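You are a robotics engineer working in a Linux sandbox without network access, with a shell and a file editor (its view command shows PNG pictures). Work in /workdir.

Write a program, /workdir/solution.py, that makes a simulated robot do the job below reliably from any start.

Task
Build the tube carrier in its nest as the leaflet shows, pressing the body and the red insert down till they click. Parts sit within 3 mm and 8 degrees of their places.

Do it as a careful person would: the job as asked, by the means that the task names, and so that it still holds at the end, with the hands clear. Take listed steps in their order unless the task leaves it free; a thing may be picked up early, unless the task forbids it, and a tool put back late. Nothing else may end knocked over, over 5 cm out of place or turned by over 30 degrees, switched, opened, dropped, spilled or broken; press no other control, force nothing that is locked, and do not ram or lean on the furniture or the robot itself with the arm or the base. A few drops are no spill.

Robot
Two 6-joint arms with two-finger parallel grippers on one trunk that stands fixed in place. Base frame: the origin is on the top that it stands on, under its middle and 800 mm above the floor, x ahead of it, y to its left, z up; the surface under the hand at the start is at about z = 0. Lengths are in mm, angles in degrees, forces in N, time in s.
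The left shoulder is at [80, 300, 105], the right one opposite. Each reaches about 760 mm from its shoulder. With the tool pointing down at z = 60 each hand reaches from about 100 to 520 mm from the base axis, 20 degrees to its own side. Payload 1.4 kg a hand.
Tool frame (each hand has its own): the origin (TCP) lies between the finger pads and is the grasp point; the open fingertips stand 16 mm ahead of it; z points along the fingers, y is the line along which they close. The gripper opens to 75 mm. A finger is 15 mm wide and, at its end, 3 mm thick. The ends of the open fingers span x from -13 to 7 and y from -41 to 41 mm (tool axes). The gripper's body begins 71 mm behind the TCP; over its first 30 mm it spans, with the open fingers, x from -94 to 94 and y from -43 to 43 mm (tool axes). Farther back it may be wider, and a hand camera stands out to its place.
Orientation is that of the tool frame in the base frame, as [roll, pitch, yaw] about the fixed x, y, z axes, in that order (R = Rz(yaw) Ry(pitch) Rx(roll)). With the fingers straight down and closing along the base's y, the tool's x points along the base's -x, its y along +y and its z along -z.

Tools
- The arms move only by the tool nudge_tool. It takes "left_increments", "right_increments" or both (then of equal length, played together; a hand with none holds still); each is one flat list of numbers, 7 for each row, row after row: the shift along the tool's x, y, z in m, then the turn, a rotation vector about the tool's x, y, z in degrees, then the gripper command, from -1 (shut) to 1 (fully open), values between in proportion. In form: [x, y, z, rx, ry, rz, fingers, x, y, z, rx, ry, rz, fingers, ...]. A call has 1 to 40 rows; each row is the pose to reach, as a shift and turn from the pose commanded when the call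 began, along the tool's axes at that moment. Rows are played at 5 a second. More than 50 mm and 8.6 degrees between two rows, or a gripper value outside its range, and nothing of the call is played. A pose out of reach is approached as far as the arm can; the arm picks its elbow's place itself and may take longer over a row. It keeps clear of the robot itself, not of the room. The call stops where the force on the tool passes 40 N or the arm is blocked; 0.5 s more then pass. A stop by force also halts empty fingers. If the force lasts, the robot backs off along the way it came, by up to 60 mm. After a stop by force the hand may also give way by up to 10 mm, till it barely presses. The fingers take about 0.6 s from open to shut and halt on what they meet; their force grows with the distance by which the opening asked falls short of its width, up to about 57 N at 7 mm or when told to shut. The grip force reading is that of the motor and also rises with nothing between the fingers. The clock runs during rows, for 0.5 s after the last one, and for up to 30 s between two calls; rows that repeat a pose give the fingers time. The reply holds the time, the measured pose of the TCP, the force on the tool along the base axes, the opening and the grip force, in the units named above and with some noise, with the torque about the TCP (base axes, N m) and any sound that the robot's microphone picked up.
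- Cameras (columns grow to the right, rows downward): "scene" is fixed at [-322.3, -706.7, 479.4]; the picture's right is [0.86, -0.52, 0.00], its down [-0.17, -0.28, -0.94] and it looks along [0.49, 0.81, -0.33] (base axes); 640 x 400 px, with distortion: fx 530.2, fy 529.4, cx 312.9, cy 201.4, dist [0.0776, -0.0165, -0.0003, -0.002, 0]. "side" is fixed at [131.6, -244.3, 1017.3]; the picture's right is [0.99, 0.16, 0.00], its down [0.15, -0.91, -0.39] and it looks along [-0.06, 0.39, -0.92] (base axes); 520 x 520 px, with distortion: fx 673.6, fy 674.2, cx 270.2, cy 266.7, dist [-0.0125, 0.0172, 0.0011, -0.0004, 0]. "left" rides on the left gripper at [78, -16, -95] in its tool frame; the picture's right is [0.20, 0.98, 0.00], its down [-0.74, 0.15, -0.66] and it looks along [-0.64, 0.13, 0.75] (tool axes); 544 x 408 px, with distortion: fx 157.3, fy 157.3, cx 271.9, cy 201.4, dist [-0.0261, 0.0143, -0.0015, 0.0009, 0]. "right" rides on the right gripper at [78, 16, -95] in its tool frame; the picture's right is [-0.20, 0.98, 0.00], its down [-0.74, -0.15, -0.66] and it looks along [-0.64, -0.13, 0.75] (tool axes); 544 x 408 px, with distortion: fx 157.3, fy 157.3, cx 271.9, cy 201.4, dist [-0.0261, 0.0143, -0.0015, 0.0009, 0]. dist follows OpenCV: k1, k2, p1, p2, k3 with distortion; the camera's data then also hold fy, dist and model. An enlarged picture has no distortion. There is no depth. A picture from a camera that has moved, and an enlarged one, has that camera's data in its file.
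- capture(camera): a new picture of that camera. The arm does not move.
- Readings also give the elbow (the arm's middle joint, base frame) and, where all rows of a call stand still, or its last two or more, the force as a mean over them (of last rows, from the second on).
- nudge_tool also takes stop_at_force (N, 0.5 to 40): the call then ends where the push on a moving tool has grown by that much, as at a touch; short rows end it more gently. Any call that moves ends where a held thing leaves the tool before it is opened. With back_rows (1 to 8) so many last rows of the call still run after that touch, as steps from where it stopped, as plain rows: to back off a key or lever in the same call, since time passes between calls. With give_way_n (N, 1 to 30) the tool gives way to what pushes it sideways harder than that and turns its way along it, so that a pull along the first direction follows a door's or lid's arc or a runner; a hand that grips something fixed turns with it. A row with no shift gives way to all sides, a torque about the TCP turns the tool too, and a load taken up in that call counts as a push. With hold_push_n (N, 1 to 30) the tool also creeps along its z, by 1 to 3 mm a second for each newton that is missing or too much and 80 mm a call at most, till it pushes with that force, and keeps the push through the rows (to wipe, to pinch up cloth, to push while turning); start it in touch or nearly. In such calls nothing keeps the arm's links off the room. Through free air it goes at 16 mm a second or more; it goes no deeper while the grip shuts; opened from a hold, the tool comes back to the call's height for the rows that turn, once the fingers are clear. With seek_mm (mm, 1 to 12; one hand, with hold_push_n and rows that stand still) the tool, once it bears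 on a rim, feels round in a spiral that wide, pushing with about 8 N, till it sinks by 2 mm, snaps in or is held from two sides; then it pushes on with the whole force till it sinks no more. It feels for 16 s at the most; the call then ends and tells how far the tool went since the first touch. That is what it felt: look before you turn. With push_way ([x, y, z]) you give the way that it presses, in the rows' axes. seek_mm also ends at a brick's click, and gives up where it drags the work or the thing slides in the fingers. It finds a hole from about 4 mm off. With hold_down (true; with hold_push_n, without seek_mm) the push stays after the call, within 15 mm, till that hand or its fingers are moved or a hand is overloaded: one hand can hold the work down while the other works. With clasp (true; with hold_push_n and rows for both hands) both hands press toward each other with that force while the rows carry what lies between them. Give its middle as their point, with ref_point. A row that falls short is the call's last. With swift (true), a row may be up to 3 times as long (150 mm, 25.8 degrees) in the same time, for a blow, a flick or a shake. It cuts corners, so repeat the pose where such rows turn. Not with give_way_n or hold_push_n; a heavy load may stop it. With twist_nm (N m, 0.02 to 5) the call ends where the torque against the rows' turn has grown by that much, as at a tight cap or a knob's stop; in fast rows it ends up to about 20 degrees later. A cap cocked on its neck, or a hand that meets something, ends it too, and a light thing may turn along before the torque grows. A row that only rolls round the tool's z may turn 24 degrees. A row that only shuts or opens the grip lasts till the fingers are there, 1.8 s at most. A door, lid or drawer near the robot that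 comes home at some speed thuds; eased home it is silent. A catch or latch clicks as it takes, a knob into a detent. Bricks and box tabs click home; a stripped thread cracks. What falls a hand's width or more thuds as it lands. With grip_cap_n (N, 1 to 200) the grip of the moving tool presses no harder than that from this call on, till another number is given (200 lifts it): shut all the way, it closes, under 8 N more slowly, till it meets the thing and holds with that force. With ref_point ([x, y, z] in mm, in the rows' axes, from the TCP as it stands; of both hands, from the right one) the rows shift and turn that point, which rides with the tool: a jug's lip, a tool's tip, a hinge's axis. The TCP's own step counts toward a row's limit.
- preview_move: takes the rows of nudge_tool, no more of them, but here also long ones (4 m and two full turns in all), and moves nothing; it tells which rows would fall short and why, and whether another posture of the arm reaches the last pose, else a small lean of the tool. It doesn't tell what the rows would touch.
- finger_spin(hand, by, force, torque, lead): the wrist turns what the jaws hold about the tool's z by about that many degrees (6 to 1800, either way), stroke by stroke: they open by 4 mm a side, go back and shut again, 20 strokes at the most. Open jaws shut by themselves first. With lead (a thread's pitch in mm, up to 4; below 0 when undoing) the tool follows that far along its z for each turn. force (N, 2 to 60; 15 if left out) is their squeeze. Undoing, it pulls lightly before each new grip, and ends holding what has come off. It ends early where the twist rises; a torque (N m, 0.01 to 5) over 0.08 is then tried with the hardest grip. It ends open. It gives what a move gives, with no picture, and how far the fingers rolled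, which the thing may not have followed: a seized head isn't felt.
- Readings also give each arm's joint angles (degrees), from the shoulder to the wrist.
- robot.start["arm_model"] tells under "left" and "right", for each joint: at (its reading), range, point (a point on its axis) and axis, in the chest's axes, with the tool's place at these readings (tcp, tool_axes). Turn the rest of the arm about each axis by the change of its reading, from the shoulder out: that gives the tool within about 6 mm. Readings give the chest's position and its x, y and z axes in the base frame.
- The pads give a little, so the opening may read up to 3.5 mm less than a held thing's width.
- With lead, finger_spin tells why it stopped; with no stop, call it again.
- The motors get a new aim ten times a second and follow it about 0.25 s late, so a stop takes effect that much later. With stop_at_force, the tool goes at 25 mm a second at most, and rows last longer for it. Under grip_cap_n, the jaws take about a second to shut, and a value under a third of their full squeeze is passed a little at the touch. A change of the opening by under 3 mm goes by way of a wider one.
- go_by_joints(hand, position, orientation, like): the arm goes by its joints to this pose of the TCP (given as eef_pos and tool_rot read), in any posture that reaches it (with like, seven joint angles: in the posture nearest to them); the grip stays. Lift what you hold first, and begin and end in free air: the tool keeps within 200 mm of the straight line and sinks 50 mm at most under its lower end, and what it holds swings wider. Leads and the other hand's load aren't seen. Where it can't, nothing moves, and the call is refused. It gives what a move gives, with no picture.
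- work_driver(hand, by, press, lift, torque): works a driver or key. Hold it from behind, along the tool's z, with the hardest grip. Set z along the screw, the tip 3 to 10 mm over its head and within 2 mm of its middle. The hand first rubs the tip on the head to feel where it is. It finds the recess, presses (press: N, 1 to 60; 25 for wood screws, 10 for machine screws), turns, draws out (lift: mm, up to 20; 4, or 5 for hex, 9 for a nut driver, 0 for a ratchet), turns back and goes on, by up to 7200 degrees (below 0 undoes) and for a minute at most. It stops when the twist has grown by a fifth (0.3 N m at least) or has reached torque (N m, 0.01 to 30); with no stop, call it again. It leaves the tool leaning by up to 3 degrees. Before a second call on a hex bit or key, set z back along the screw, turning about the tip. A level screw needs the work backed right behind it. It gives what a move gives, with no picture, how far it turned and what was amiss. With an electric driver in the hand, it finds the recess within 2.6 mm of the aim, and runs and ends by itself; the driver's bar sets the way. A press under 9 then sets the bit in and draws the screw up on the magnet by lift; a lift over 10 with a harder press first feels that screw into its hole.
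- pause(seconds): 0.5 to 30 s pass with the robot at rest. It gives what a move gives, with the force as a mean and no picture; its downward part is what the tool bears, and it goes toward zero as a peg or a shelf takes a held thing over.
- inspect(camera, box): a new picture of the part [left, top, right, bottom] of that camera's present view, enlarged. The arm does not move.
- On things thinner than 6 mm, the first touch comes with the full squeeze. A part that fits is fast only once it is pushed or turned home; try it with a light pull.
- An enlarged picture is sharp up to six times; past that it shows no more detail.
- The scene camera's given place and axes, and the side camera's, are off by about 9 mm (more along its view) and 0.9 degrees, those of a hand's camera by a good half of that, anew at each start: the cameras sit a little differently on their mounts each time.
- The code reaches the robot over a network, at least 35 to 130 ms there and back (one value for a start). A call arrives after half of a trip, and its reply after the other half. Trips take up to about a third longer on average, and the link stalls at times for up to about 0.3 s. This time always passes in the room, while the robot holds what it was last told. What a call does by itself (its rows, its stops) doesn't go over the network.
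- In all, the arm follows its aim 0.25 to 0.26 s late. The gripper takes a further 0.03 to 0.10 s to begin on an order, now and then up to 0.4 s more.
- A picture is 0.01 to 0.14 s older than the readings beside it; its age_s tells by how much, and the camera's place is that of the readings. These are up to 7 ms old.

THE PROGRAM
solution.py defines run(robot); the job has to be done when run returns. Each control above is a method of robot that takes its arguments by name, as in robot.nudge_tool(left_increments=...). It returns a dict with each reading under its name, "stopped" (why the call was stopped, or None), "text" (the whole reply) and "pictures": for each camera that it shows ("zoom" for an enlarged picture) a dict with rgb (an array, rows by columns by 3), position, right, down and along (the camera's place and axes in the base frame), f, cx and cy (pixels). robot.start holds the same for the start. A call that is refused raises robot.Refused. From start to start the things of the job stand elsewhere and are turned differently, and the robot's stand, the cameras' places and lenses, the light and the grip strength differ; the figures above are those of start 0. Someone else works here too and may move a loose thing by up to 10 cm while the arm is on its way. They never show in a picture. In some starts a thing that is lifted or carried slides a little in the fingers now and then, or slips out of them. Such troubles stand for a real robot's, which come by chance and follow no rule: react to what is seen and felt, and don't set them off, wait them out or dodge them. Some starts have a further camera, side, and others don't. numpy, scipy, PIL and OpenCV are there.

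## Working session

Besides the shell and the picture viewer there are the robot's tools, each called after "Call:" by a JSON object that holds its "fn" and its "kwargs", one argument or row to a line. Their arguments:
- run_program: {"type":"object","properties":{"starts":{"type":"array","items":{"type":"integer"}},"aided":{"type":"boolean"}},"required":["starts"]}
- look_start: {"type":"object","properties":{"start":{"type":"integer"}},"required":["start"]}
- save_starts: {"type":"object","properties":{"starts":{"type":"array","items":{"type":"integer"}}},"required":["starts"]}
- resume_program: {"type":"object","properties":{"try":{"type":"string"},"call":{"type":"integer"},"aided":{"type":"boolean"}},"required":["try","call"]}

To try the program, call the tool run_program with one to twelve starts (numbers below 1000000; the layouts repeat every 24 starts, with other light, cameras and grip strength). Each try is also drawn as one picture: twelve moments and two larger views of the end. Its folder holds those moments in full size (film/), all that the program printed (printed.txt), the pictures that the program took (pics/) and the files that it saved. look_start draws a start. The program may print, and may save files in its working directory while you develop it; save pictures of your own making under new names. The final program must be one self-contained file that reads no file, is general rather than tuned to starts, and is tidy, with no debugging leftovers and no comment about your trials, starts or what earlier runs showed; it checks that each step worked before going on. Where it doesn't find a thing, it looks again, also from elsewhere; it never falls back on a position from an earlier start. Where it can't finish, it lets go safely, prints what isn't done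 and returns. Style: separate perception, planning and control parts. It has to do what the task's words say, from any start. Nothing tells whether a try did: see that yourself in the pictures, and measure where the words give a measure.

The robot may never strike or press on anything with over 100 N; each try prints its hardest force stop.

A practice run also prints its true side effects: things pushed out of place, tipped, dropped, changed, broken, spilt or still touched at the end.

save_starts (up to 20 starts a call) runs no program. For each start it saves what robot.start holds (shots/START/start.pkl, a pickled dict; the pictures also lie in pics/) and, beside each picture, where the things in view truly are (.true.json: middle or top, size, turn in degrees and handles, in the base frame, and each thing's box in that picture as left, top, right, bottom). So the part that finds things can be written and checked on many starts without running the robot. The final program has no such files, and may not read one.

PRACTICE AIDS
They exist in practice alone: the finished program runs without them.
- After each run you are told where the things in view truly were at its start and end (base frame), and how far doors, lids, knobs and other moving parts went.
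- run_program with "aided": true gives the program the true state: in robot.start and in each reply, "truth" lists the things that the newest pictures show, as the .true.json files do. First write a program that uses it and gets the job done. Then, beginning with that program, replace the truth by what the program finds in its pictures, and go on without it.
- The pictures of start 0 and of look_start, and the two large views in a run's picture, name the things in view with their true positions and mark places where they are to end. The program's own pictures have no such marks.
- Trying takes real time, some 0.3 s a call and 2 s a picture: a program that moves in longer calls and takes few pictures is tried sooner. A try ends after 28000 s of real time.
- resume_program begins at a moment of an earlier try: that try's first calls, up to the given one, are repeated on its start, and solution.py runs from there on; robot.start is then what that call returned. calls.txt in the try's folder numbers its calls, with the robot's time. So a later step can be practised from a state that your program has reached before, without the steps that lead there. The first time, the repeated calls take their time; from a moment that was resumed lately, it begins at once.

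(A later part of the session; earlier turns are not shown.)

```bash
cd /workdir && cat src/f_kin.py src/g_plan.py src/h_arm.py
```

```text
# ======================================================================================================
# Planning: the arm's kinematics
# ======================================================================================================

class Kinematics:
    """One arm, from the robot's own description of it. All methods work on many postures at once."""

    def __init__(self, model, chest):
        self.joints = [i for i, axis in enumerate(model['axis']) if np.any(axis)]
        self.home, self.range, points, axes = (np.array(model[key], float)[self.joints]
                                               for key in ('at', 'range', 'point', 'axis'))
        self.points, self.axes = chest.outer(points), unit(axes) @ chest.R.T
        self.tool = chest @ Pose(model['tcp'], np.transpose(model['tool_axes']))
        self.base = self.points[0] * (1, 1, 0)

    def forward(self, angles):
        """The tool's places and axes, and the joints' points and axes."""
        R, p = np.tile(np.eye(3), (len(angles), 1, 1)), np.zeros((len(angles), 3))
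        points, axes = [], []
        for point, axis, angle in zip(self.points, self.axes, (angles - self.home).T):
            points.append(R @ point + p)
            axes.append(R @ axis)
            R = R @ turn(axis, angle[:, None])
            p = points[-1] - R @ point
        return R @ self.tool.p + p, R @ self.tool.R, np.stack(points, axis=1), np.stack(axes, axis=1)

    def inverse(self, poses, spare):
        """The elbow-up joint angles for tool poses, so many degrees short of the limits, and whether they get there."""
        p, R = np.array([pose.p for pose in poses]), np.array([pose.R for pose in poses])
        azimuth = np.degrees(np.arctan2(p[:, 1] - self.base[1], p[:, 0] - self.base[0]))
        heading = np.degrees(np.arctan2(-R[:, 0, 1], R[:, 1, 1]))
        angles = np.tile([0.0, 10, 110, 60, 90, 0], (len(poses), 1))
        angles[:, 0], angles[:, 5] = azimuth * np.sign(self.axes[0, 2]), wrap(heading - azimuth) * np.sign(self.axes[5, 2])
        for _ in range(20):
            now_p, now_R, points, axes = self.forward(angles)
            miss = np.hstack([p - now_p, 200 * np.radians(rotation_vector(R @ now_R.transpose(0, 2, 1)))])
            if np.abs(miss).max() < 0.1:
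                break
            slopes = np.concatenate([np.cross(axes, now_p[:, None] - points), 200 * axes], axis=2)
            step = np.linalg.solve(slopes @ slopes.transpose(0, 2, 1) + 25 * np.eye(6), slopes @ miss[..., None])[..., 0]
            step = np.degrees(step) * np.minimum(1, 0.45 / np.maximum(np.abs(step).max(axis=1, keepdims=True), 1e-9))
            angles = np.clip(angles + step, self.range[:, 0] + spare, self.range[:, 1] - spare)
        return angles, np.linalg.norm(miss, axis=1) < 0.5


# ======================================================================================================
# Planning: clearance, grips and paths
# ======================================================================================================

TRAVEL_HEIGHT = 105.0
GRIP_ROOM = 16.0


@dataclass
class Post:
    """An upright cylinder on the table."""
    centre: np.ndarray
    radius: float
    top: float

    def distance(self, points):
        side = np.linalg.norm(points[..., :2] - self.centre[:2], axis=-1) - self.radius
        above = points[..., 2] - self.top
        return np.hypot(np.maximum(side, 0), np.maximum(above, 0)) + np.minimum(np.maximum(side, above), 0)


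@dataclass
class Rod:
    """All that lies within a radius of a line between two points."""
    start: np.ndarray
    end: np.ndarray
    radius: float

    def distance(self, points):
        line, offset = self.end - self.start, points - self.start
        share = np.clip((offset * line).sum(axis=-1) / (line * line).sum(axis=-1), 0, 1)
        return np.linalg.norm(offset - share[..., None] * line, axis=-1) - self.radius


def obstacles_on(bench, apart=None):
    """The trunk, the leaflet and the things on the table, but for the one that the hand is going to."""
    trunk = bench.trunk.pose.p
    solids = [solid for name, solid in bench.seen.items() if name not in (apart, 'nest')] + bench.clutter
    if apart != 'nest' and 'nest' in bench.seen:
        solids += bench.stack()
    return [Post(trunk, 53, trunk[2] + 68), Post(trunk, 37, trunk[2] + 105), Rod(trunk + 100 * Z, trunk + (-190, 0, 550), 24),
            *(Post(solid.pose.p, solid.shape.radius, solid.pose.p[2] + solid.shape.height) for solid in solids),
            *([bench.leaflet] if bench.leaflet else [])]


def hand_balls(opening, mount, held=None):
    """Centres (tool frame) and radii of balls that make up the hand and what it holds."""
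    fingers = Fingers(opening)
    balls = [(*point, 0) for side in (-1, 1) for point in fingers.surface(side)]
    if held:
        balls += [(*held.pose.outer(polar(held.shape.radius, azimuth)), 0) for azimuth in range(0, 360, 45)]
    balls += [(x, y, -86, 18) for x in np.linspace(-80, -7, 5) for y in np.linspace(-29, 29, 4)]
    balls += [(-44, 0, -115, 33), (-44, 0, -145, 33), (*(mount.p + (4, 0, -7)), 21)]
    balls += [(share * mount.p[0], share * mount.p[1], -122, 18) for share in (0, 0.25, 0.5, 0.75)]
    balls = np.array(balls, float)
    return balls[:, :3], balls[:, 3]


def pointing_down(heading, pitch):
    """Tool axes with the camera on the side against the heading, and the fingers pitched toward the heading."""
    return turn(Z, heading) @ turn(Y, -pitch) @ np.diag([-1.0, 1, -1])


def bearing(pose):
    """The heading and pitch of a tool that points about down."""
    heading = np.degrees(np.arctan2(-pose.R[0, 1], pose.R[1, 1]))
    return heading, np.degrees(np.arctan2(pose.axis @ polar(1, heading), -pose.axis[2]))


def ideal_hold(name, pitch):
    """The pose in the tool frame at which a part is to be gripped."""
    R, depth = pointing_down(0, pitch).T, FITS[name].grip_depth
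    up, middle = R[:, 2], np.array([0.5, 0, Fingers.TIP])
    lowest = min(up @ (x, 0, Fingers.TIP) for x in (-4.5, 7))
    return Pose(middle + up * (lowest + depth - SHAPES[name].height - up @ middle), R)


def aligned_with_pads(pose):
    """Where a part (tool frame) comes to be when the fingers shut on it."""
    return Pose(pose.p * (1, 0, 1), lean(pose.axis, pose.axis * (1, 0, 1)) @ pose.R)


def fingertips_over(held):
    """How far the fingertips are over the underside of the part that they hold."""
    return min(held.pose.inner([(x, 0, Fingers.TIP) for x in (-4.5, 7)])[:, 2])


def aligned(hand, hold, point, axis):
    """The hand's pose, with the least turn, that puts what it holds (tool frame) on a point and along an axis."""
    R = lean(hand.R @ hold.axis, axis) @ hand.R
    return Pose(point - R @ hold.p, R)


@dataclass
class Approach:
    """A way down to a part or a seat: the hold, the pose to begin from, the least clearance and how good it is."""
    hold: Pose
    hover: Pose
    clearance: float
    merit: float


class Planner:
    """Chooses poses and paths for one arm that keep it clear of the given obstacles and of itself."""
    PITCHES = (0, -10, 10, -20, 20, -28)
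    LOOKOUTS = ((185, -10, 0), (185, -45, 0), (185, -85, 0), (310, -68, 0), (185, 40, 0), (320, -62, -45), (185, -28, 25),
                (185, -65, 25), (330, -78, 20), (260, -30, -35), (185, -108, 0), (185, 15, -25), (260, 50, 0), (185, 75, 0))

    def __init__(self, kinematics, eye):
        self.kinematics, self.eye = kinematics, eye
        self.base = kinematics.base

    def azimuth(self, point):
        return np.degrees(np.arctan2(point[1] - self.base[1], point[0] - self.base[0]))

    def stance(self, pose):
        """A pose as radius and azimuth from the arm's base, height, the wrist's roll and pitch."""
        azimuth, (heading, pitch) = self.azimuth(pose.p), bearing(pose)
        return np.array([np.linalg.norm((pose.p - self.base)[:2]), azimuth, pose.p[2], wrap(heading - azimuth), pitch])

    def pose(self, stance):
        radius, azimuth, height, roll, pitch = stance
        return Pose(self.base + polar(radius, azimuth, height), pointing_down(azimuth + roll, pitch))

    def lookouts(self):
        """Poses from which the camera sees the table piece by piece."""
        inward = np.sign(self.base[1])
        return [self.pose((radius, inward * azimuth, 125 - 0.1 * (radius - 185), inward * roll, 0))
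                for radius, azimuth, roll in self.LOOKOUTS]

    def body(self, angles):
        """This arm at its present angles, as obstacles to the other one."""
        tcp, _, points, _ = (part[0] for part in self.kinematics.forward(angles[None]))
        chain = [self.base, *points[1:], tcp]
        return [Rod(start, end, radius) for start, end, radius in zip(chain, chain[1:], (48, 40, 40, 45, 50, 75))]

    def clearance(self, poses, opening, obstacles, held=None):
        """For each pose the least distance from hand and wrist to anything; minus infinity where out of reach."""
        angles, reached = self.kinematics.inverse(poses, spare=5)
        joints = self.kinematics.forward(angles)[2]
        centres, radii = hand_balls(opening, self.eye.mount, held)
        centres = np.concatenate([[pose.outer(centres) for pose in poses], joints[:, 3:5]], axis=1)
        radii = np.r_[radii, 42, 42]
        shoulder, elbow = joints[:, 1:2], joints[:, 2:3]
        own = [Post(self.base, 40, 65), Rod(shoulder - 25 * Z, shoulder, 42), Rod(shoulder, elbow, 32)]
        least = np.min([(thing.distance(centres) - radii).min(axis=1) for thing in (*own, *obstacles)], axis=0)
        return np.where(reached, least, -np.inf)

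    def approaches(self, hold, point, lift, opening, obstacles):
        """Ways to bring a hold (tool frame) straight down to a point, from at least so far above it."""
        pitch = np.degrees(np.arctan2(hold.axis[0], -hold.axis[2]))
        rolls = np.arange(-130, 131, 10)
        poses = [aligned(Pose(R=pointing_down(self.azimuth(point) + roll, pitch)), hold, point, Z) for roll in rolls]
        hovers = [pose.shifted(max(TRAVEL_HEIGHT - pose.p[2], lift) * Z) for pose in poses]
        columns = [pose.toward(hover, share) for pose, hover in zip(poses, hovers) for share in (0, 0.2, 0.5, 1)]
        clearance = self.clearance(columns, opening, obstacles).reshape(len(poses), -1).min(axis=1)
        merit = np.minimum(clearance, 12 + 0.25 * (np.minimum(clearance, 28) - 12)) - 0.02 * np.abs(rolls) - 0.25 * abs(pitch)
        return [Approach(hold, *way) for way in zip(hovers, clearance, merit)]

    def sweep(self, start, end):
        """Poses from one to another that go round the arm's base, in steps that make a row each."""
        a, b = self.stance(start), self.stance(end)
        change = np.abs(b - a)
        length = np.linalg.norm([change[0], np.radians(change[1]) * max(a[0], b[0]), change[2]])
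        count = 1 + int(max(length / 30, np.hypot(abs(b[1] + b[3] - a[1] - a[3]), change[4]) / 6))
        tilts = [Pose(R=self.pose(stance).R.T @ pose.R) for stance, pose in ((a, start), (b, end))]
        return [self.pose(a + share * (b - a)) @ tilts[0].toward(tilts[1], share) for share in np.arange(1, count + 1) / count]

    def path(self, start, end, opening, obstacles, held):
        """The direct way if that is about as clear as its ends, else the best one by a stop between; or None."""
        def least(poses):
            return self.clearance(poses, opening, obstacles, held).min()

        ends = [least([pose]) for pose in (start, end)]
        wanted = min(15, *(value - 2 for value in ends if np.isfinite(value)))
        ways = [self.sweep(start, end)]
        if least(ways[0]) < wanted:
            a, b = self.stance(start), self.stance(end)
            stops = [self.pose((radius, azimuth, max(a[2], b[2], TRAVEL_HEIGHT), roll, 0))
                     for radius in (185, 225, 280, 340) for azimuth in (a[1], (a[1] + b[1]) / 2, b[1]) for roll in {a[3], b[3], 0}]
            ways += [self.sweep(start, stop) + self.sweep(stop, end) for stop in stops]
        clearances = [least(way) for way in ways]
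        best = max(range(len(ways)), key=lambda i: min(clearances[i], wanted) - 0.02 * len(ways[i]))
        return ways[best] if clearances[best] > min(0, wanted) else None


# ======================================================================================================
# Control: one arm
# ======================================================================================================

class Arm:
    """Moves one arm. Every move is the difference from the pose that it reads to the pose that is wanted."""
    FULL_OPENING = 75.0
    GRIP_FORCE = 40
    STIFFNESS = 1.0     # N for each mm that the aim lies beyond what the hand touches

    def __init__(self, robot, side):
        self.robot, self.side = robot, side
        start = robot.start
        chest = Pose(start['chest position'], np.transpose(start['chest axes']))
        self.kinematics = Kinematics(start['arm_model'][side], chest)
        self.jaws = self.FULL_OPENING
        self.held = None
        self.heard = ''
        self.read(start)
        self.eye = Eye(robot, self)
        self.planner = Planner(self.kinematics, self.eye)

    def read(self, reply):
        def value(name):
            return np.array(reply[f'{self.side}_{name}'], float)

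        self.pose = Pose(value('eef_pos'), Rotation.from_euler('xyz', value('tool_rot'), degrees=True).as_matrix())
        self.angles = value('joint angles')[self.kinematics.joints]
        self.force, self.opening = value('wrist_force'), float(value('opening'))
        self.heard += str(reply.get('heard') or '')

    def load(self):
        """The part in the fingers, in the base frame, as a list that may be empty."""
        return moved([self.held], self.pose) if self.held else []

    def latched(self):
        """Whether a catch has snapped in and has not popped out again."""
        return self.heard.rfind('snap') > self.heard.rfind('pop')

    def play(self, poses, **options):
        """Runs through the poses, a row each. Tells whether it got through all of them."""
        origin = self.pose
        for first in range(0, len(poses), 40):
            steps = [origin.inverse() @ pose for pose in poses[first:first + 40]]
            rows = [(*step.p / 1000, *rotation_vector(step.R), 2 * self.jaws / self.FULL_OPENING - 1) for step in steps]
            reply = self.robot.nudge_tool(**{f'{self.side}_increments': np.ravel(rows).tolist()}, **options)
            self.read(reply)
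            if self.held and self.opening < 2 * self.held.shape.radius - 6:
                name, self.held = self.held.shape.name, None
                raise Failure(f'the {name} is not in the fingers')
            if reply['stopped'] or 'out of reach' in reply['text']:
                return False
            origin = origin @ steps[-1]
        return True

    def line(self, goal, step=20.0, **options):
        distance, angle = self.pose.gap(goal)
        count = 1 + int(max(distance / step, angle / 5))
        return self.play([self.pose.toward(goal, (i + 1) / count) for i in range(count)], **options)

    def shift(self, shift):
        return self.line(self.pose.shifted(shift))

    def feel(self, shift, force=6):
        """Moves slowly and stops at a touch. Tells whether the way was free."""
        return self.line(self.pose.shifted(shift), 2.0, stop_at_force=force)

    def bring(self, hold, target, turning):
        """Brings a hold (tool frame) to a target. Small errors are made up only in part and without turning, since
        the soft joints stick and then overshoot."""
        if turning and angle_between((self.pose @ hold).axis, target.axis) > 1.5:
            self.line(aligned(self.pose, hold, target.p, target.axis))
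        for _ in range(3):
            miss = target.p - (self.pose @ hold).p
            if np.linalg.norm(miss) > 0.8:
                self.shift(miss * (1 if np.hypot(*miss[:2]) > 3 else (0.65, 0.65, 1)))

    def press(self, way, firm, limit):
        """Presses harder step by step, till a catch has snapped in and the push is firm, or up to a limit."""
        for _ in range(24):
            self.shift(4 * way)
            if -self.force @ way > (firm if self.latched() else limit):
                break

    def ease(self):
        """Takes the strain out of the arm, so that it doesn't spring when the fingers open."""
        for _ in range(5):
            if np.linalg.norm(self.force) > 2:
                self.shift(self.force / self.STIFFNESS)

    def set_jaws(self, opening):
        self.jaws = float(np.clip(opening, 0, self.FULL_OPENING))
        self.play([self.pose] * 2, grip_cap_n=self.GRIP_FORCE)

    def let_go(self):
        self.ease()
        width, self.held = self.opening, None
        self.set_jaws(width + 12)

    def rise(self):
        if self.pose.p[2] < TRAVEL_HEIGHT - 8:
            self.shift((TRAVEL_HEIGHT - self.pose.p[2]) * Z)

    def travel(self, goal, obstacles):
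        """Goes through free air to a pose at travelling height. Tells whether it got there."""
        path = self.planner.path(self.pose, goal, max(self.jaws, self.opening), obstacles, self.held)
        return path is not None and self.play(path) and (self.pose.gap(goal)[0] < 5 or self.line(goal))
```

```bash
cd /workdir && cat src/i_job.py; echo ------; cat dev/mk.sh; echo -----; cat dev/hooks.py; echo -----; cat dev/debug.py; echo ----; cat dev/show.py
```

```text
# ======================================================================================================
# The job
# ======================================================================================================

class Builder:
    """Carries out the leaflet's steps, and checks each one."""
    ATTEMPTS = 4
    PRESS_FORCES = 14, 30

    def __init__(self, robot):
        self.arm, self.idle = Arm(robot, 'left'), Arm(robot, 'right')
        self.bench = Bench()
        self.shunned = []
        self.done = []

    def obstacles(self, apart=None):
        return obstacles_on(self.bench, apart) + self.idle.planner.body(self.idle.angles)

    def go(self, pose):
        if not self.arm.travel(pose, self.obstacles()):
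            raise Failure('the way is blocked')

    # ---- finding things

    def survey(self, wanted):
        """Looks from where the hand is, then from one lookout after another, till the wanted things are found."""
        arm, bench = self.arm, self.bench
        lookouts = arm.planner.lookouts()
        while missing := [name for name in wanted if name not in bench.seen]:
            arm.eye.calibrate()
            view = arm.eye.wide()
            bench.leaflet = bench.leaflet or find_leaflet(view)
            bench.look_for(arm.eye, missing, view)
            while not all(name in bench.seen for name in wanted):
                if not lookouts:
                    return
                lookout = lookouts.pop(0)
                arm.jaws = arm.FULL_OPENING
                if arm.planner.clearance([lookout], arm.jaws, self.obstacles())[0] > 12 and arm.travel(lookout, self.obstacles()):
                    break

    def find(self, name):
        self.survey([name])
        if name not in self.bench.seen:
            raise Failure(f'cannot find the {name}')

    # ---- choosing ways

    def best(self, ways):
        """The best of some approaches; one that is like an approach that has failed counts less."""
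        def merit(way):
            return way.merit - 6 * sum(distance < 40 and angle < 25 for distance, angle in map(way.hover.gap, self.shunned))

        return max(ways, key=merit)

    def way_to_seat(self, name, hold):
        fit, opening = FITS[name], 2 * SHAPES[name].radius + GRIP_ROOM
        lift = fit.mouth - fit.seat + 22
        return self.best(self.arm.planner.approaches(hold, self.bench.seat(name).p, lift, opening, self.obstacles('nest')))

    def way_to_part(self, name):
        """The approach with the most room, both to pick a part up and to put it in."""
        planner, opening = self.arm.planner, 2 * SHAPES[name].radius + GRIP_ROOM
        ways = []
        for pitch in planner.PITCHES:
            hold = ideal_hold(name, pitch)
            onward = self.way_to_seat(name, hold)
            ways += [replace(way, merit=min(way.merit, onward.merit) + 0.1 * way.merit)
                     for way in planner.approaches(hold, self.bench.seen[name].pose.p, 30, opening, self.obstacles(name))]
        return self.best(ways)

    # ---- steering by sight

    def line_up(self, hold, target, measure, within):
        """Steps down toward a target, looking after each step, till the hold is close over it. Gives the target."""
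        for gap, doubt in ((20, 8), (7, 5), (4.5, 3), (3.5, 3), (2.5, 3), (2.5, 3), (2.5, 3)):
            self.arm.bring(hold(), target @ Pose(gap * Z), turning=gap > 5)
            target = measure(doubt)
            if gap < 5 and np.hypot(*target.inner((self.arm.pose @ hold()).p)[:2]) < within:
                break
        return target

    # ---- picking up

    def grip(self, name, hold, part, measure):
        """Lowers the open fingers round a part, and shuts them on it. The measure gives the part's pose anew."""
        arm, top = self.arm, Pose(FITS[name].grip_depth * Z)
        part = self.line_up(lambda: hold, part @ top, lambda doubt: measure(doubt) @ top, 1.5) @ top.inverse()
        for _ in range(3):
            if not arm.feel(part.p - (arm.pose @ hold).p):
                raise Failure(f'the fingers met something at the {name}')
            arm.bring(hold, part, turning=False)
            part = measure(3)
            if np.all(np.abs(hold.inner(arm.pose.inner(part.p))) < (1.5, 2, 1)):
                break
        before = arm.pose.inverse() @ part
        arm.set_jaws(0)
        if abs(arm.opening - 2 * SHAPES[name].radius + 1) > 3:
            raise Failure(f'the fingers missed the {name}')
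        arm.held = Solid(SHAPES[name], aligned_with_pads(before), support=1.0)

    def pick(self, name):
        arm, bench = self.arm, self.bench

        def measure(doubt):
            pose = bench.measure_part(arm.eye, name, doubt)
            if pose is None:
                raise Failure(f'the {name} has moved')
            return pose

        for _ in range(4):
            self.find(name)
            way = self.way_to_part(name)
            if way.clearance < 0:
                del bench.seen[name]
                raise Failure(f'no room to grip the {name}')
            arm.jaws = 2 * SHAPES[name].radius + GRIP_ROOM
            self.go(way.hover)
            bench.refresh(arm.eye, name)
            if name in bench.seen:
                way = self.way_to_part(name)
                distance, angle = arm.pose.gap(way.hover)
                if way.clearance > 0 and distance < 40 and angle < 40:
                    break
        else:
            raise Failure(f'cannot get over the {name}')
        self.go(way.hover)
        self.shunned.append(way.hover)
        self.grip(name, way.hold, measure(15), measure)
        self.shunned.pop()
        up = bench.seen.pop(name).pose.axis
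        arm.shift(20 * up)
        arm.eye.look([], 6)
        arm.rise()

    # ---- putting in

    def measure_seat(self, name, doubt):
        if not (self.bench.measure_stack(self.arm.eye, doubt) or self.bench.measure_stack(self.arm.eye, 2 * doubt + 10)):
            raise Failure('the nest is not as expected')
        return self.bench.seat(name)

    def put_in(self, name):
        """Brings the part in the fingers into its host, as far as it goes without force or as the fingers allow."""
        arm, fit = self.arm, FITS[name]
        mouth = Pose((fit.mouth - fit.seat) * Z)
        for _ in range(4):
            seat = self.line_up(lambda: arm.held.pose, self.bench.seat(name) @ mouth,
                                lambda doubt: self.measure_seat(name, doubt) @ mouth, 0.8) @ mouth.inverse()
            for _ in range(3):
                rest = max(fit.catch, fit.rim - fit.seat + 1 - fingertips_over(arm.held))
                free = arm.feel(seat.outer((rest - 1) * Z) - arm.load()[0].pose.p)
                seat = self.measure_seat(name, 3)
                height = seat.inner(arm.load()[0].pose.p)[2]
                if height < rest + 1.5 or not free:
                    break
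            if height < rest + 2.5:
                return
            arm.ease()
            arm.shift((mouth.p[2] + 12 - height) * seat.axis)
        raise Failure(f'the {name} does not go in')

    def finish(self, name):
        """Presses the part in the fingers home if it has a catch, lets it go, and checks that it sits."""
        arm, bench, fit = self.arm, self.bench, FITS[name]
        seat = bench.seat(name)
        if fit.clicks and fingertips_over(arm.held) > fit.rim - fit.seat + 0.5:
            arm.press(-seat.axis, *self.PRESS_FORCES)
        arm.let_go()
        bench.built[name] = bench.seen['nest'].pose.inner(seat.p)[:2]
        arm.shift(30 * seat.axis)
        seated = bench.check_seat(arm.eye, name)
        arm.rise()
        if not (seated or bench.check_seat(arm.eye, name) or fit.clicks and arm.latched()):
            del bench.built[name]
            raise Failure(f'the {name} does not sit in its place')
        if fit.clicks and not arm.latched():
            raise Failure(f'the {name} has not clicked')

    def place(self, name):
        arm = self.arm
        way = self.way_to_seat(name, arm.held.pose)
        self.go(way.hover)
        self.shunned.append(way.hover)
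        self.measure_seat(name, 25)
        arm.heard = ''
        self.put_in(name)
        self.shunned.pop()

    def grip_in_place(self, name):
        """Takes hold of a part that is in its host but has yet to be pressed home."""
        arm, bench = self.arm, self.bench
        way = self.best([self.way_to_seat(name, ideal_hold(name, pitch)) for pitch in arm.planner.PITCHES])
        arm.jaws = 2 * SHAPES[name].radius + GRIP_ROOM
        self.go(way.hover)
        self.shunned.append(way.hover)
        resting = Pose(FITS[name].catch * Z)
        self.grip(name, way.hold, self.measure_seat(name, 20) @ resting, lambda doubt: self.measure_seat(name, doubt) @ resting)
        del bench.built[name]

    # ---- the whole

    def add(self, name):
        self.find('nest')
        if name in self.bench.built:
            self.grip_in_place(name)
        else:
            if not self.arm.held:
                self.pick(name)
            self.place(name)
        self.finish(name)

    def recover(self):
        arm = self.arm
        arm.ease()
        if not arm.held and arm.jaws < arm.opening + 6:
            arm.set_jaws(arm.opening + 12)
        arm.rise()

    def build(self):
        self.survey(('nest', *ORDER))
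        for name in ORDER:
            for attempt in range(1, self.ATTEMPTS + 1):
                try:
                    self.add(name)
                    break
                except Failure:
                    self.recover()
                    if attempt == self.ATTEMPTS:
                        raise
            self.done.append(name)


def run(robot):
    Builder(robot).build()
------
#!/bin/bash
cd /workdir
if [ "$1" = final ]; then cat src/*.py > solution.py; else
 (cat src/*.py; echo; echo "_HOOKS = r'''"; cat dev/hooks.py $1; echo "'''"; cat dev/debug.py) > solution.py; fi
python -m py_compile solution.py && wc -l solution.py
-----
for m in ('survey', 'pick', 'place', 'grip', 'put_in', 'finish', 'grip_in_place', 'set_down', 'recover'):
    if hasattr(Builder, m): _trace(Builder, m)
_trace(Bench, 'refresh', lambda b, r, e, n: _p('  refreshed trunk', _sol(b.trunk), 'clutter', [_sol(c) for c in b.clutter], 'leaflet', b.leaflet and b.leaflet.frame.p))
_trace(Eye, 'calibrate', lambda e, r: _p('  mount', e.mount.p, 'trust %.2f' % e.trust))
_V = [None]
_trace(Eye, 'zoom', lambda e, r, *a: _V.__setitem__(0, r))
_trace(Eye, 'wide', lambda e, r: _keep(r, [], [e.fingers()]))
def _ident(e, r, hints):
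    _keep(_V[0], [r] if r else [], [e.fingers()])
    _p('  #%d identify' % _N[0], [(h.name, round(h.score, 2)) for h in hints], hints[0].base, '->', r and _sol(r))
_trace(Eye, 'identify', _ident)
def _look(e, r, solids, doubt):
    _keep(_V[0], list(r) + e.arm.load(), [e.fingers()])
    t = '  #%d look ' % _N[0]
    if r: t += _sol(r[0]) + ''.join(' | %s %s %.2f' % (_name(s), r[0].pose.inner(s.pose.p), s.support) for s in r[1:])
    if r and _name(r[0]) != 'nest': t += ' in tool %s' % e.arm.pose.inner(r[0].pose.p)
    if e.arm.held:
        t += ' || held ' + _sol(e.arm.held)
        if r: w = e.arm.load()[0].pose; t += ' at %s lean %s' % (r[0].pose.inner(w.p), np.degrees(w.axis @ r[0].pose.R)[:2])
    _p(t)
_trace(Eye, 'look', _look)
_trace(Builder, 'way_to_part', lambda b, r, n: _p('  way', b.arm.planner.stance(r.hover), 'clear %.0f' % r.clearance))
_trace(Bench, 'check_seat', lambda b, r, e, n: r or _s('#%d check_seat %s False' % (_N[0], n)))
-----


# ---------------- debugging harness (dev builds only)
import pickle, traceback, time as _time, builtins
np.set_printoptions(precision=1, suppress=True, linewidth=200)
_LOG = []; _N = [0]; _T = [0.0]; _OUT = []; _SUM = []
def _p(*a): _OUT.append(' '.join(map(str, a)))
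def _s(*a): _p(*a); _SUM.append(_OUT[-1])
class _Rec:
    def __init__(self, robot):
        self.robot = robot; self.start = robot.start; self.Refused = robot.Refused
        _LOG.append(('start', {}, robot.start))
    def __getattr__(self, name):
        def f(**kw):
            r = getattr(self.robot, name)(**kw)
            _LOG.append((name, kw, r)); _N[0] += 1
            if 'time' in r and r['time'] is not None: _T[0] = r['time']
            if name == 'nudge_tool':
                side = 'left' if 'left_increments' in kw else 'right'
                rows = np.reshape(kw[side + '_increments'], (-1, 7))
                extra = {k: v for k, v in r.items() if not k.startswith(('left_', 'right_', 'chest', 'stopped in', 'stops so')) and k not in ('time', 'text', 'pictures', 'truth') and v is not None and 'joints allow' not in k}
                _p('   #%d t%.0f %s n%d d%s g%.0f %s -> p%s F%s op%.1f %s' % (_N[0], r['time'], side[0], len(rows), rows[-1, :3] * 1000, (rows[-1, 6] + 1) * 37.5,
                      'feel' if 'stop_at_force' in kw else '', np.array(r[side + '_eef_pos']), np.array(r[side + '_wrist_force']), r[side + '_opening'], extra or ''))
                if extra: _SUM.append('#%d %s' % (_N[0], ' '.join(str(v)[:70] for v in extra.values())))
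            elif r.get('heard'): _s('#%d heard' % _N[0], r['heard'])
            if r.get('truth'): _p('      truth', ' '.join('%s%s' % (t['name'].split()[-1], t['centre']) for t in r['truth'] if t['name'].split()[-1] in ORDER))
            return r
        return f
def _name(solid): return getattr(solid.shape, 'name', 'fingers')
def _draw(view, solids, others=(), k=1.0):
    im = cv2.resize((255 * (np.clip(view.rgb[:, :, ::-1], 0, 255) / 255) ** .75).astype('uint8'), None, fx=k, fy=k)
    for s in solids:
        P, T = s.outline(view, [o for o in (*solids, *others) if o is not s])
        if len(P) == 0: continue
        uv = view.project(P); off, cl = find_edges(view, uv, view.normals(P, T), 2)
        for p, o, w in zip(uv, off, cl):
            cv2.circle(im, (int(p[0] * k * 16), int(p[1] * k * 16)), 12, (0, 255, 0) if w > .3 and abs(o) < 1 else (0, 255, 255), -1, cv2.LINE_AA, 4)
    return im
_FITS = {}
def _keep(view, solids, others=()): _FITS[_N[0]] = (view, list(solids), list(others))
def _flush():
    pickle.dump({n: (v.pose.p, v.pose.R, [(_name(s), s.pose.p, s.pose.R, s.support) for s in ss], [(o.shape.half * 2, o.pose.p, o.pose.R) for o in os]) for n, (v, ss, os) in _FITS.items()}, open('fits.pkl', 'wb'))
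def _trace(cls, meth, after=None):
    old = getattr(cls, meth)
    def new(self, *a, **kw):
        if after is None: _p('== %s %s #%d t%.0f' % (meth, ' '.join(x for x in a if isinstance(x, str)), _N[0], _T[0]))
        try:
            r = old(self, *a, **kw)
        except Failure as e:
            if not hasattr(e, 'told'): _s('#%d !! %s: %s' % (_N[0], meth, e)); e.told = 1
            raise
        if after: after(self, r, *a, **kw)
        return r
    setattr(cls, meth, new)
def _sol(s): return '%s p%s lean%s sup %.2f' % (_name(s), s.pose.p, np.degrees(s.pose.axis[:2]), s.support)
exec(_HOOKS)
_run = run
def run(robot):
    t0 = _time.time()
    try:
        _run(_Rec(robot))
    except Exception:
        _s(traceback.format_exc()[-500:])
    finally:
        _flush()
        open('trace.txt', 'w').write('\n'.join(_OUT))
        pickle.dump(_LOG, open('log.pkl', 'wb'))
        print('\n'.join(_SUM)[-600:])
        print('END calls %d pics %d t %.0f real %.0f cpu %.0f' % (_N[0], sum(n in ('capture', 'inspect') for n, _, _ in _LOG), _T[0], _time.time() - t0, _time.process_time()))
----
# usage: show.py RUN n n n ...   -> dev/a.png with the fits drawn
exec(open('/workdir/dev/lib.py').read())
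def run_dir(tag): return sorted(glob.glob('/workdir/runs/*%s' % tag))[-1]
def shots(tag):
    d = run_dir(tag); return pickle.load(open(d + '/log.pkl', 'rb')), pickle.load(open(d + '/fits.pkl', 'rb'))
def shot(L, F, n):
    p, R, ss, os = F[n]; pics = L[n][2]['pictures']
    v = View(pics.get('zoom') or next(iter(pics.values())), Pose(p, R))
    return v, [Solid(SHAPES[a], Pose(b, c), support=d) for a, b, c, d in ss], [Solid(Fingers(o), Pose(b, c)) for o, b, c in os]
def picture(v, solids, others, dots=True):
    im = (255 * (np.clip(v.rgb[:, :, ::-1], 0, 255) / 255) ** .8).astype('uint8').copy()
    for s in solids if dots else ():
        P, T = s.outline(v, [o for o in (*solids, *others) if o is not s])
        if len(P) == 0: continue
        uv = v.project(P); off, cl = find_edges(v, uv, v.normals(P, T), 2)
        for p, o, w in zip(uv, off, cl):
            cv2.circle(im, (int(p[0] * 16), int(p[1] * 16)), 14, (0, 255, 0) if w > .3 and abs(o) < 1 else (0, 255, 255), -1, cv2.LINE_AA, 4)
    return cv2.resize(im, (544, 408))
if __name__ == '__main__' and 'show.py' in sys.argv[0]:
    ims = []
    for a in sys.argv[1:]:
        if 'start' in a: L, F = shots(a); tag = a; continue
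        n = int(a); v, ss, os = shot(L, F, abs(n))
        ims.append(label(picture(v, ss, os, n > 0), '%s #%d ' % (tag, abs(n)) + ' '.join('%s %.2f' % (s.shape.name[:4], s.support) for s in ss)))
    sheet(ims, min(3, len(ims)) if len(ims) != 4 else 2)
```

```bash
cd /workdir; ls dev runs; cat dev/lib.py; cat dev/replay.py
```

```text
dev:
a.png
an1.py
an10.py
an11.py
an12.py
an13.py
an14.py
an15.py
an16.py
an17.py
an18.py
an19.py
an2.py
an3.py
an4.py
an5.py
an6.py
an7.py
an8.py
an9.py
apex.pkl
b.png
bench.py
c.png
debug.py
e1.py
e2.py
e3.py
e4.py
e5.py
e6.py
fing.py
fing2.py
fing3.py
fit0.py
geo.py
hooks.py
kin.py
lib.py
lib0.py
mk.sh
mounts.pkl
names.py
obs.pkl
replay.py
sheet.py
sheet_left_0.png
sheet_left_1.png
sheet_scene_0.png
sheet_scene_1.png
sheet_side_0.png
sheet_side_1.png
show.py
src_v1

runs:
003_start4
004_start4
005_start4
006_start4
007_start4
008_start4
009_start0
009_start1
009_start10
009_start11
009_start2
009_start3
009_start4
009_start5
009_start6
009_start7
009_start8
009_start9
010_start12
010_start13
010_start14
010_start15
010_start16
010_start17
010_start18
010_start19
010_start20
010_start21
010_start22
010_start23
011_start14
012_start14
013_start14
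014_start1
014_start14
014_start15
014_start18
014_start21
014_start3
015_start0
015_start14
015_start5
016_start14
017_start0
017_start1
017_start10
017_start11
017_start2
017_start3
017_start4
017_start5
017_start6
017_start7
017_start8
017_start9
import glob, pickle, sys, time
for _f in sorted(glob.glob('/workdir/src/*.py')):
    exec(compile(open(_f).read(), _f, 'exec'))
np.set_printoptions(precision=2, suppress=True, linewidth=200)
def load(s):
    return pickle.load(open(glob.glob(f'/workdir/runs/0[01][09]_start{s}/log.pkl')[0],'rb'))
def reading(r, side='left'):
    return Pose(r[side+'_eef_pos'], Rotation.from_euler('xyz', r[side+'_tool_rot'], degrees=True).as_matrix())
def given(pic):
    return Pose(pic['position'], np.array([pic['right'], pic['down'], pic['along']]).T)
def draw(view, solids, others=(), size=400, gamma=.8):
    pts=[]; 
    for s in solids:
        P,T=s.outline(view,[o for o in (*solids,*others) if o is not s])
        if len(P)==0: continue
        uv=view.project(P); off,cl=find_edges(view,uv,view.normals(P,T),2); pts.append((uv,off,cl))
    uv,off,cl=(np.concatenate(x) for x in zip(*pts))
    lo=uv.min(0); hi=uv.max(0); mid=(lo+hi)/2; half=(hi-lo).max()/2*1.15+4; k=size/2/half
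    M=np.array([[k,0,size/2-k*mid[0]],[0,k,size/2-k*mid[1]]])
    im=cv2.warpAffine((255*(view.rgb[:,:,::-1]/255)**gamma).astype('uint8'),M,(size,size),flags=cv2.INTER_CUBIC)
    for p,o,w in zip(uv,off,cl):
        q=M@np.r_[p,1]
        cv2.circle(im,(int(q[0]*16),int(q[1]*16)),14,(0,255,0) if w>.3 and abs(o)<1 else (0,255,255),-1,cv2.LINE_AA,4)
    return im
def label(im,t):
    cv2.putText(im,t,(3,14),0,.45,(0,0,0),3); cv2.putText(im,t,(3,14),0,.45,(255,255,255),1); return im
def sheet(ims,n,path='/workdir/dev/a.png'):
    ims=list(ims)+[np.zeros_like(ims[0])]*(-len(ims)%n)
    cv2.imwrite(path,np.vstack([np.hstack(ims[i:i+n]) for i in range(0,len(ims),n)]))
def wide_view(pic, hand, mount, opening=75):
    v=View(pic,hand@mount); f=Fingers(opening)
    for side in (-1,1): v.cover(hand.outer(f.surface(side)))
    v.cover(hand.outer([(x,y,z) for x in (-94,7) for y in (-45,45) for z in (-62,-101)]))
    return v
def survey_views(s):
    mounts={s:Pose(*m) for s,m in pickle.load(open('/workdir/dev/mounts.pkl','rb')).items()}
    L=load(s); st=L[0][2]
    views=[wide_view(st['pictures']['left'],reading(st),mounts[s])]
    for n,k,r in L:
        if n=='nudge_tool': hand=reading(r)
        if n=='capture': views.append(wide_view(r['pictures']['left'],hand,mounts[s]))
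    return {t['name'].split()[-1]:t for t in st['truth']},views
import sys, cProfile, pstats, pickle, os
os.environ['OMP_NUM_THREADS']='1'
exec(open('/workdir/dev/lib.py').read())
L=pickle.load(open(sys.argv[1]+'/log.pkl','rb'))
class R:
    start=L[0][2]; i=0
    def __getattr__(s,n):
        def f(**k):
            R.i+=1
            if R.i>=len(L) or R.i>int(sys.argv[2]) or L[R.i][0]!=n: raise KeyboardInterrupt
            return L[R.i][2]
        return f
p=cProfile.Profile(); p.enable()
try: run(R())
except KeyboardInterrupt: pass
p.disable(); print('calls',R.i)
pstats.Stats(p).sort_stats('cumulative').print_stats('src',26)
```

View /workdir/start0/pics/000_side.png

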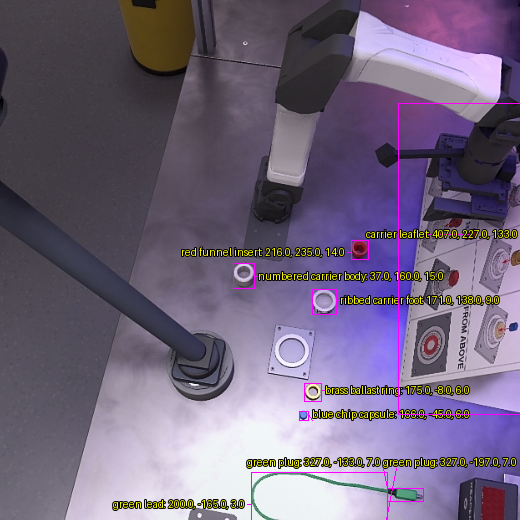

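```bash
cd /workdir && du -sh runs; df -h . | tail -1; free -m; nproc; ls runs/017_start0 runs/017_start2; head -c 1500 runs/017_start2/printed.txt; cat dev/e6.py
```

```text
2.0G	runs
/dev/vda        252G  3.5G   78G   5% /
               total        used        free      shared  buff/cache   available
Mem:            3987         339        3550          13         317        3647
Swap:              0           0           0
2
runs/017_start0:
calls.txt
film
film.png
pics
printed.txt
solution.py

runs/017_start2:
calls.txt
film
film.png
fits.pkl
log.pkl
pics
printed.txt
solution.py
trace.txt
left hand): the held thing left the tool; the comma
#293 !! place: the insert is not in the fingers
~~~~~~~^^^^^^^^^^^
  File "solution.py", line 1066, in go
    if not self.arm.travel(pose, self.obstacles()):
           ~~~~~~~~~~~~~~~^^^^^^^^^^^^^^^^^^^^^^^^
  File "solution.py", line 1044, in travel
    return path is not None and self.play(path) and (self.pose.gap(goal)[0] < 5 or self.line(goal))
                                ~~~~~~~~~^^^^^^
  File "solution.py", line 987, in play
    raise Failure(f'the {name} is not in the fingers')
<run_path>.Failure: the insert is not in the fingers

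END calls 294 pics 111 t 562 real 1849 cpu 306
def _exp(robot):
    b = Builder(robot); arm = b.left
    rng = np.random.default_rng(1)
    def play(shifts, **k):
        o = arm.pose
        arm.play([o.shifted(s) for s in shifts], **k)
    arm.travel(arm.planner.pose((230, -55, 115, 0, 0)), b.obstacles())
    home = arm.pose.p.copy()
    out = {}
    for mode in ('creep', 'hold0', 'hold3', 'half', 'dither', 'stairs'):
        for trial in range(3):
            play([home - arm.pose.p + 10 * Z] * 2)
            goal = home + np.r_[rng.normal(0, 3, 2), -10]
            errs = []
            for it in range(4):
                d = goal - arm.pose.p
                if mode == 'creep':
                    play([d if it == 0 else 0 * d])
                elif mode == 'hold0': play([d])
                elif mode == 'hold3': play([d] * 4)
                elif mode == 'half': play([d * (1 if it == 0 else .6)] * 2)
                elif mode == 'dither':
                    play([d] + [d + polar(a, 120 * i + 180 * (i % 2), 0) for i, a in enumerate((3, 2.5, 2, 1.5, 1, .5))] + [d])
                elif mode == 'stairs':
                    if it: goal = goal - 3 * Z; d = goal - arm.pose.p
                    play([d / 2, d, d])
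                errs.append(arm.pose.p - goal)
            p0 = arm.pose.p
            play([-1.5 * Z * (i + 1) for i in range(8)], stop_at_force=8)
            errs.append(arm.pose.p - goal + 12 * Z)
            out.setdefault(mode, []).append(errs)
            play([12 * Z])
    pickle.dump(out, open('out.pkl', 'wb'))
    for m, e in out.items():
        e = np.array(e)
        print('R', m, 'lat', np.sqrt((e[..., :2] ** 2).sum(2).mean(0)), 'z', e[..., 2].mean(0))
run = _exp
```

```bash
cd /workdir && grep -n '==\|!!\|False\|way ' runs/017_start6/trace.txt | cut -c1-150 | head -90
```

```text
1:== survey  #0 t0
16:== survey  #15 t19
17:== pick foot #15 t19
18:== survey  #15 t19
19:  way [ 157.3 -112.4  105.   -49.9    0. ] clear 33
23:  way [ 158.1 -112.5  105.   -49.9    0. ] clear 35
26:== grip foot #20 t35
44:== place foot #37 t57
47:== put_in foot #39 t62
63:== finish foot #54 t78
69:== survey  #59 t86
70:== pick ring #59 t86
71:== survey  #59 t86
72:  way [377.6 -63.8 105.    0.    0. ] clear 54
77:  way [379.6 -65.9 105.    0.    0. ] clear 53
80:== grip ring #65 t98
101:== place ring #85 t120
104:== put_in ring #87 t121
118:== finish ring #100 t140
122:#103 check_seat ring False
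125:== survey  #105 t148
126:== pick capsule #105 t148
127:== survey  #105 t148
128:  way [348.  -53.6 105.  -30.    0. ] clear 12
133:  way [349.3 -53.3 105.  -89.9   0. ] clear 13
134:== survey  #109 t156
135:  way [349.3 -53.3 105.  -89.9   0. ] clear 13
140:  way [352.4 -52.6 105.  -20.    0. ] clear 13
141:== survey  #113 t168
142:  way [352.4 -52.6 105.  -20.    0. ] clear 13
146:  way [350.9 -53.  105.  -89.9   0. ] clear 12
147:== survey  #116 t178
148:  way [350.9 -53.  105.  -89.9   0. ] clear 12
152:  way [353.4 -53.1 105.  -20.    0. ] clear 14
153:#119 !! pick: cannot get over the capsule
154:== recover  #119 t188
157:== survey  #121 t197
158:== pick capsule #121 t197
159:== survey  #121 t197
160:  way [353.4 -53.1 105.  -20.    0. ] clear 14
164:  way [351.3 -53.3 105.  -89.9   0. ] clear 12
165:== survey  #124 t202
166:  way [351.3 -53.3 105.  -89.9   0. ] clear 12
170:  way [352.  -52.8 105.  -20.    0. ] clear 14
171:== survey  #127 t214
172:  way [352.  -52.8 105.  -20.    0. ] clear 14
176:  way [350.7 -53.  105.  -89.9   0. ] clear 12
177:== survey  #130 t225
178:  way [350.7 -53.  105.  -89.9   0. ] clear 12
182:  way [352.2 -52.7 105.  -20.    0. ] clear 12
183:#133 !! pick: cannot get over the capsule
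184:== recover  #133 t236
186:== survey  #134 t242
187:== pick capsule #134 t242
188:== survey  #134 t242
189:  way [352.2 -52.7 105.  -20.    0. ] clear 12
193:  way [349.8 -53.1 105.  -89.9   0. ] clear 11
194:== survey  #137 t248
195:  way [349.8 -53.1 105.  -89.9   0. ] clear 11
199:  way [352.1 -52.9 105.  -30.    0. ] clear 12
200:== survey  #140 t259
201:  way [352.1 -52.9 105.  -30.    0. ] clear 12
205:  way [351.2 -53.  105.  -30.    0. ] clear 12
208:== grip capsule #145 t279
233:== place capsule #169 t309
236:== put_in capsule #171 t311
253:== finish capsule #187 t341
257:#190 check_seat capsule False
260:== survey  #192 t353
261:== pick body #192 t353
262:== survey  #192 t353
263:  way [160.  -22.  105.   19.9   0. ] clear 28
268:  way [159.8 -22.3 105.   19.9   0. ] clear 29
271:== grip body #198 t374
291:== place body #217 t397
294:== put_in body #219 t400
308:== finish body #232 t424
320:== survey  #243 t440
321:== pick insert #243 t440
322:== survey  #243 t440
323:  way [148.  -51.5 105.   29.9   0. ] clear 34
327:  way [147.5 -52.5 105.   29.9   0. ] clear 34
330:== grip insert #248 t450
351:== place insert #268 t472
354:== put_in insert #270 t475
366:== finish insert #281 t497
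```

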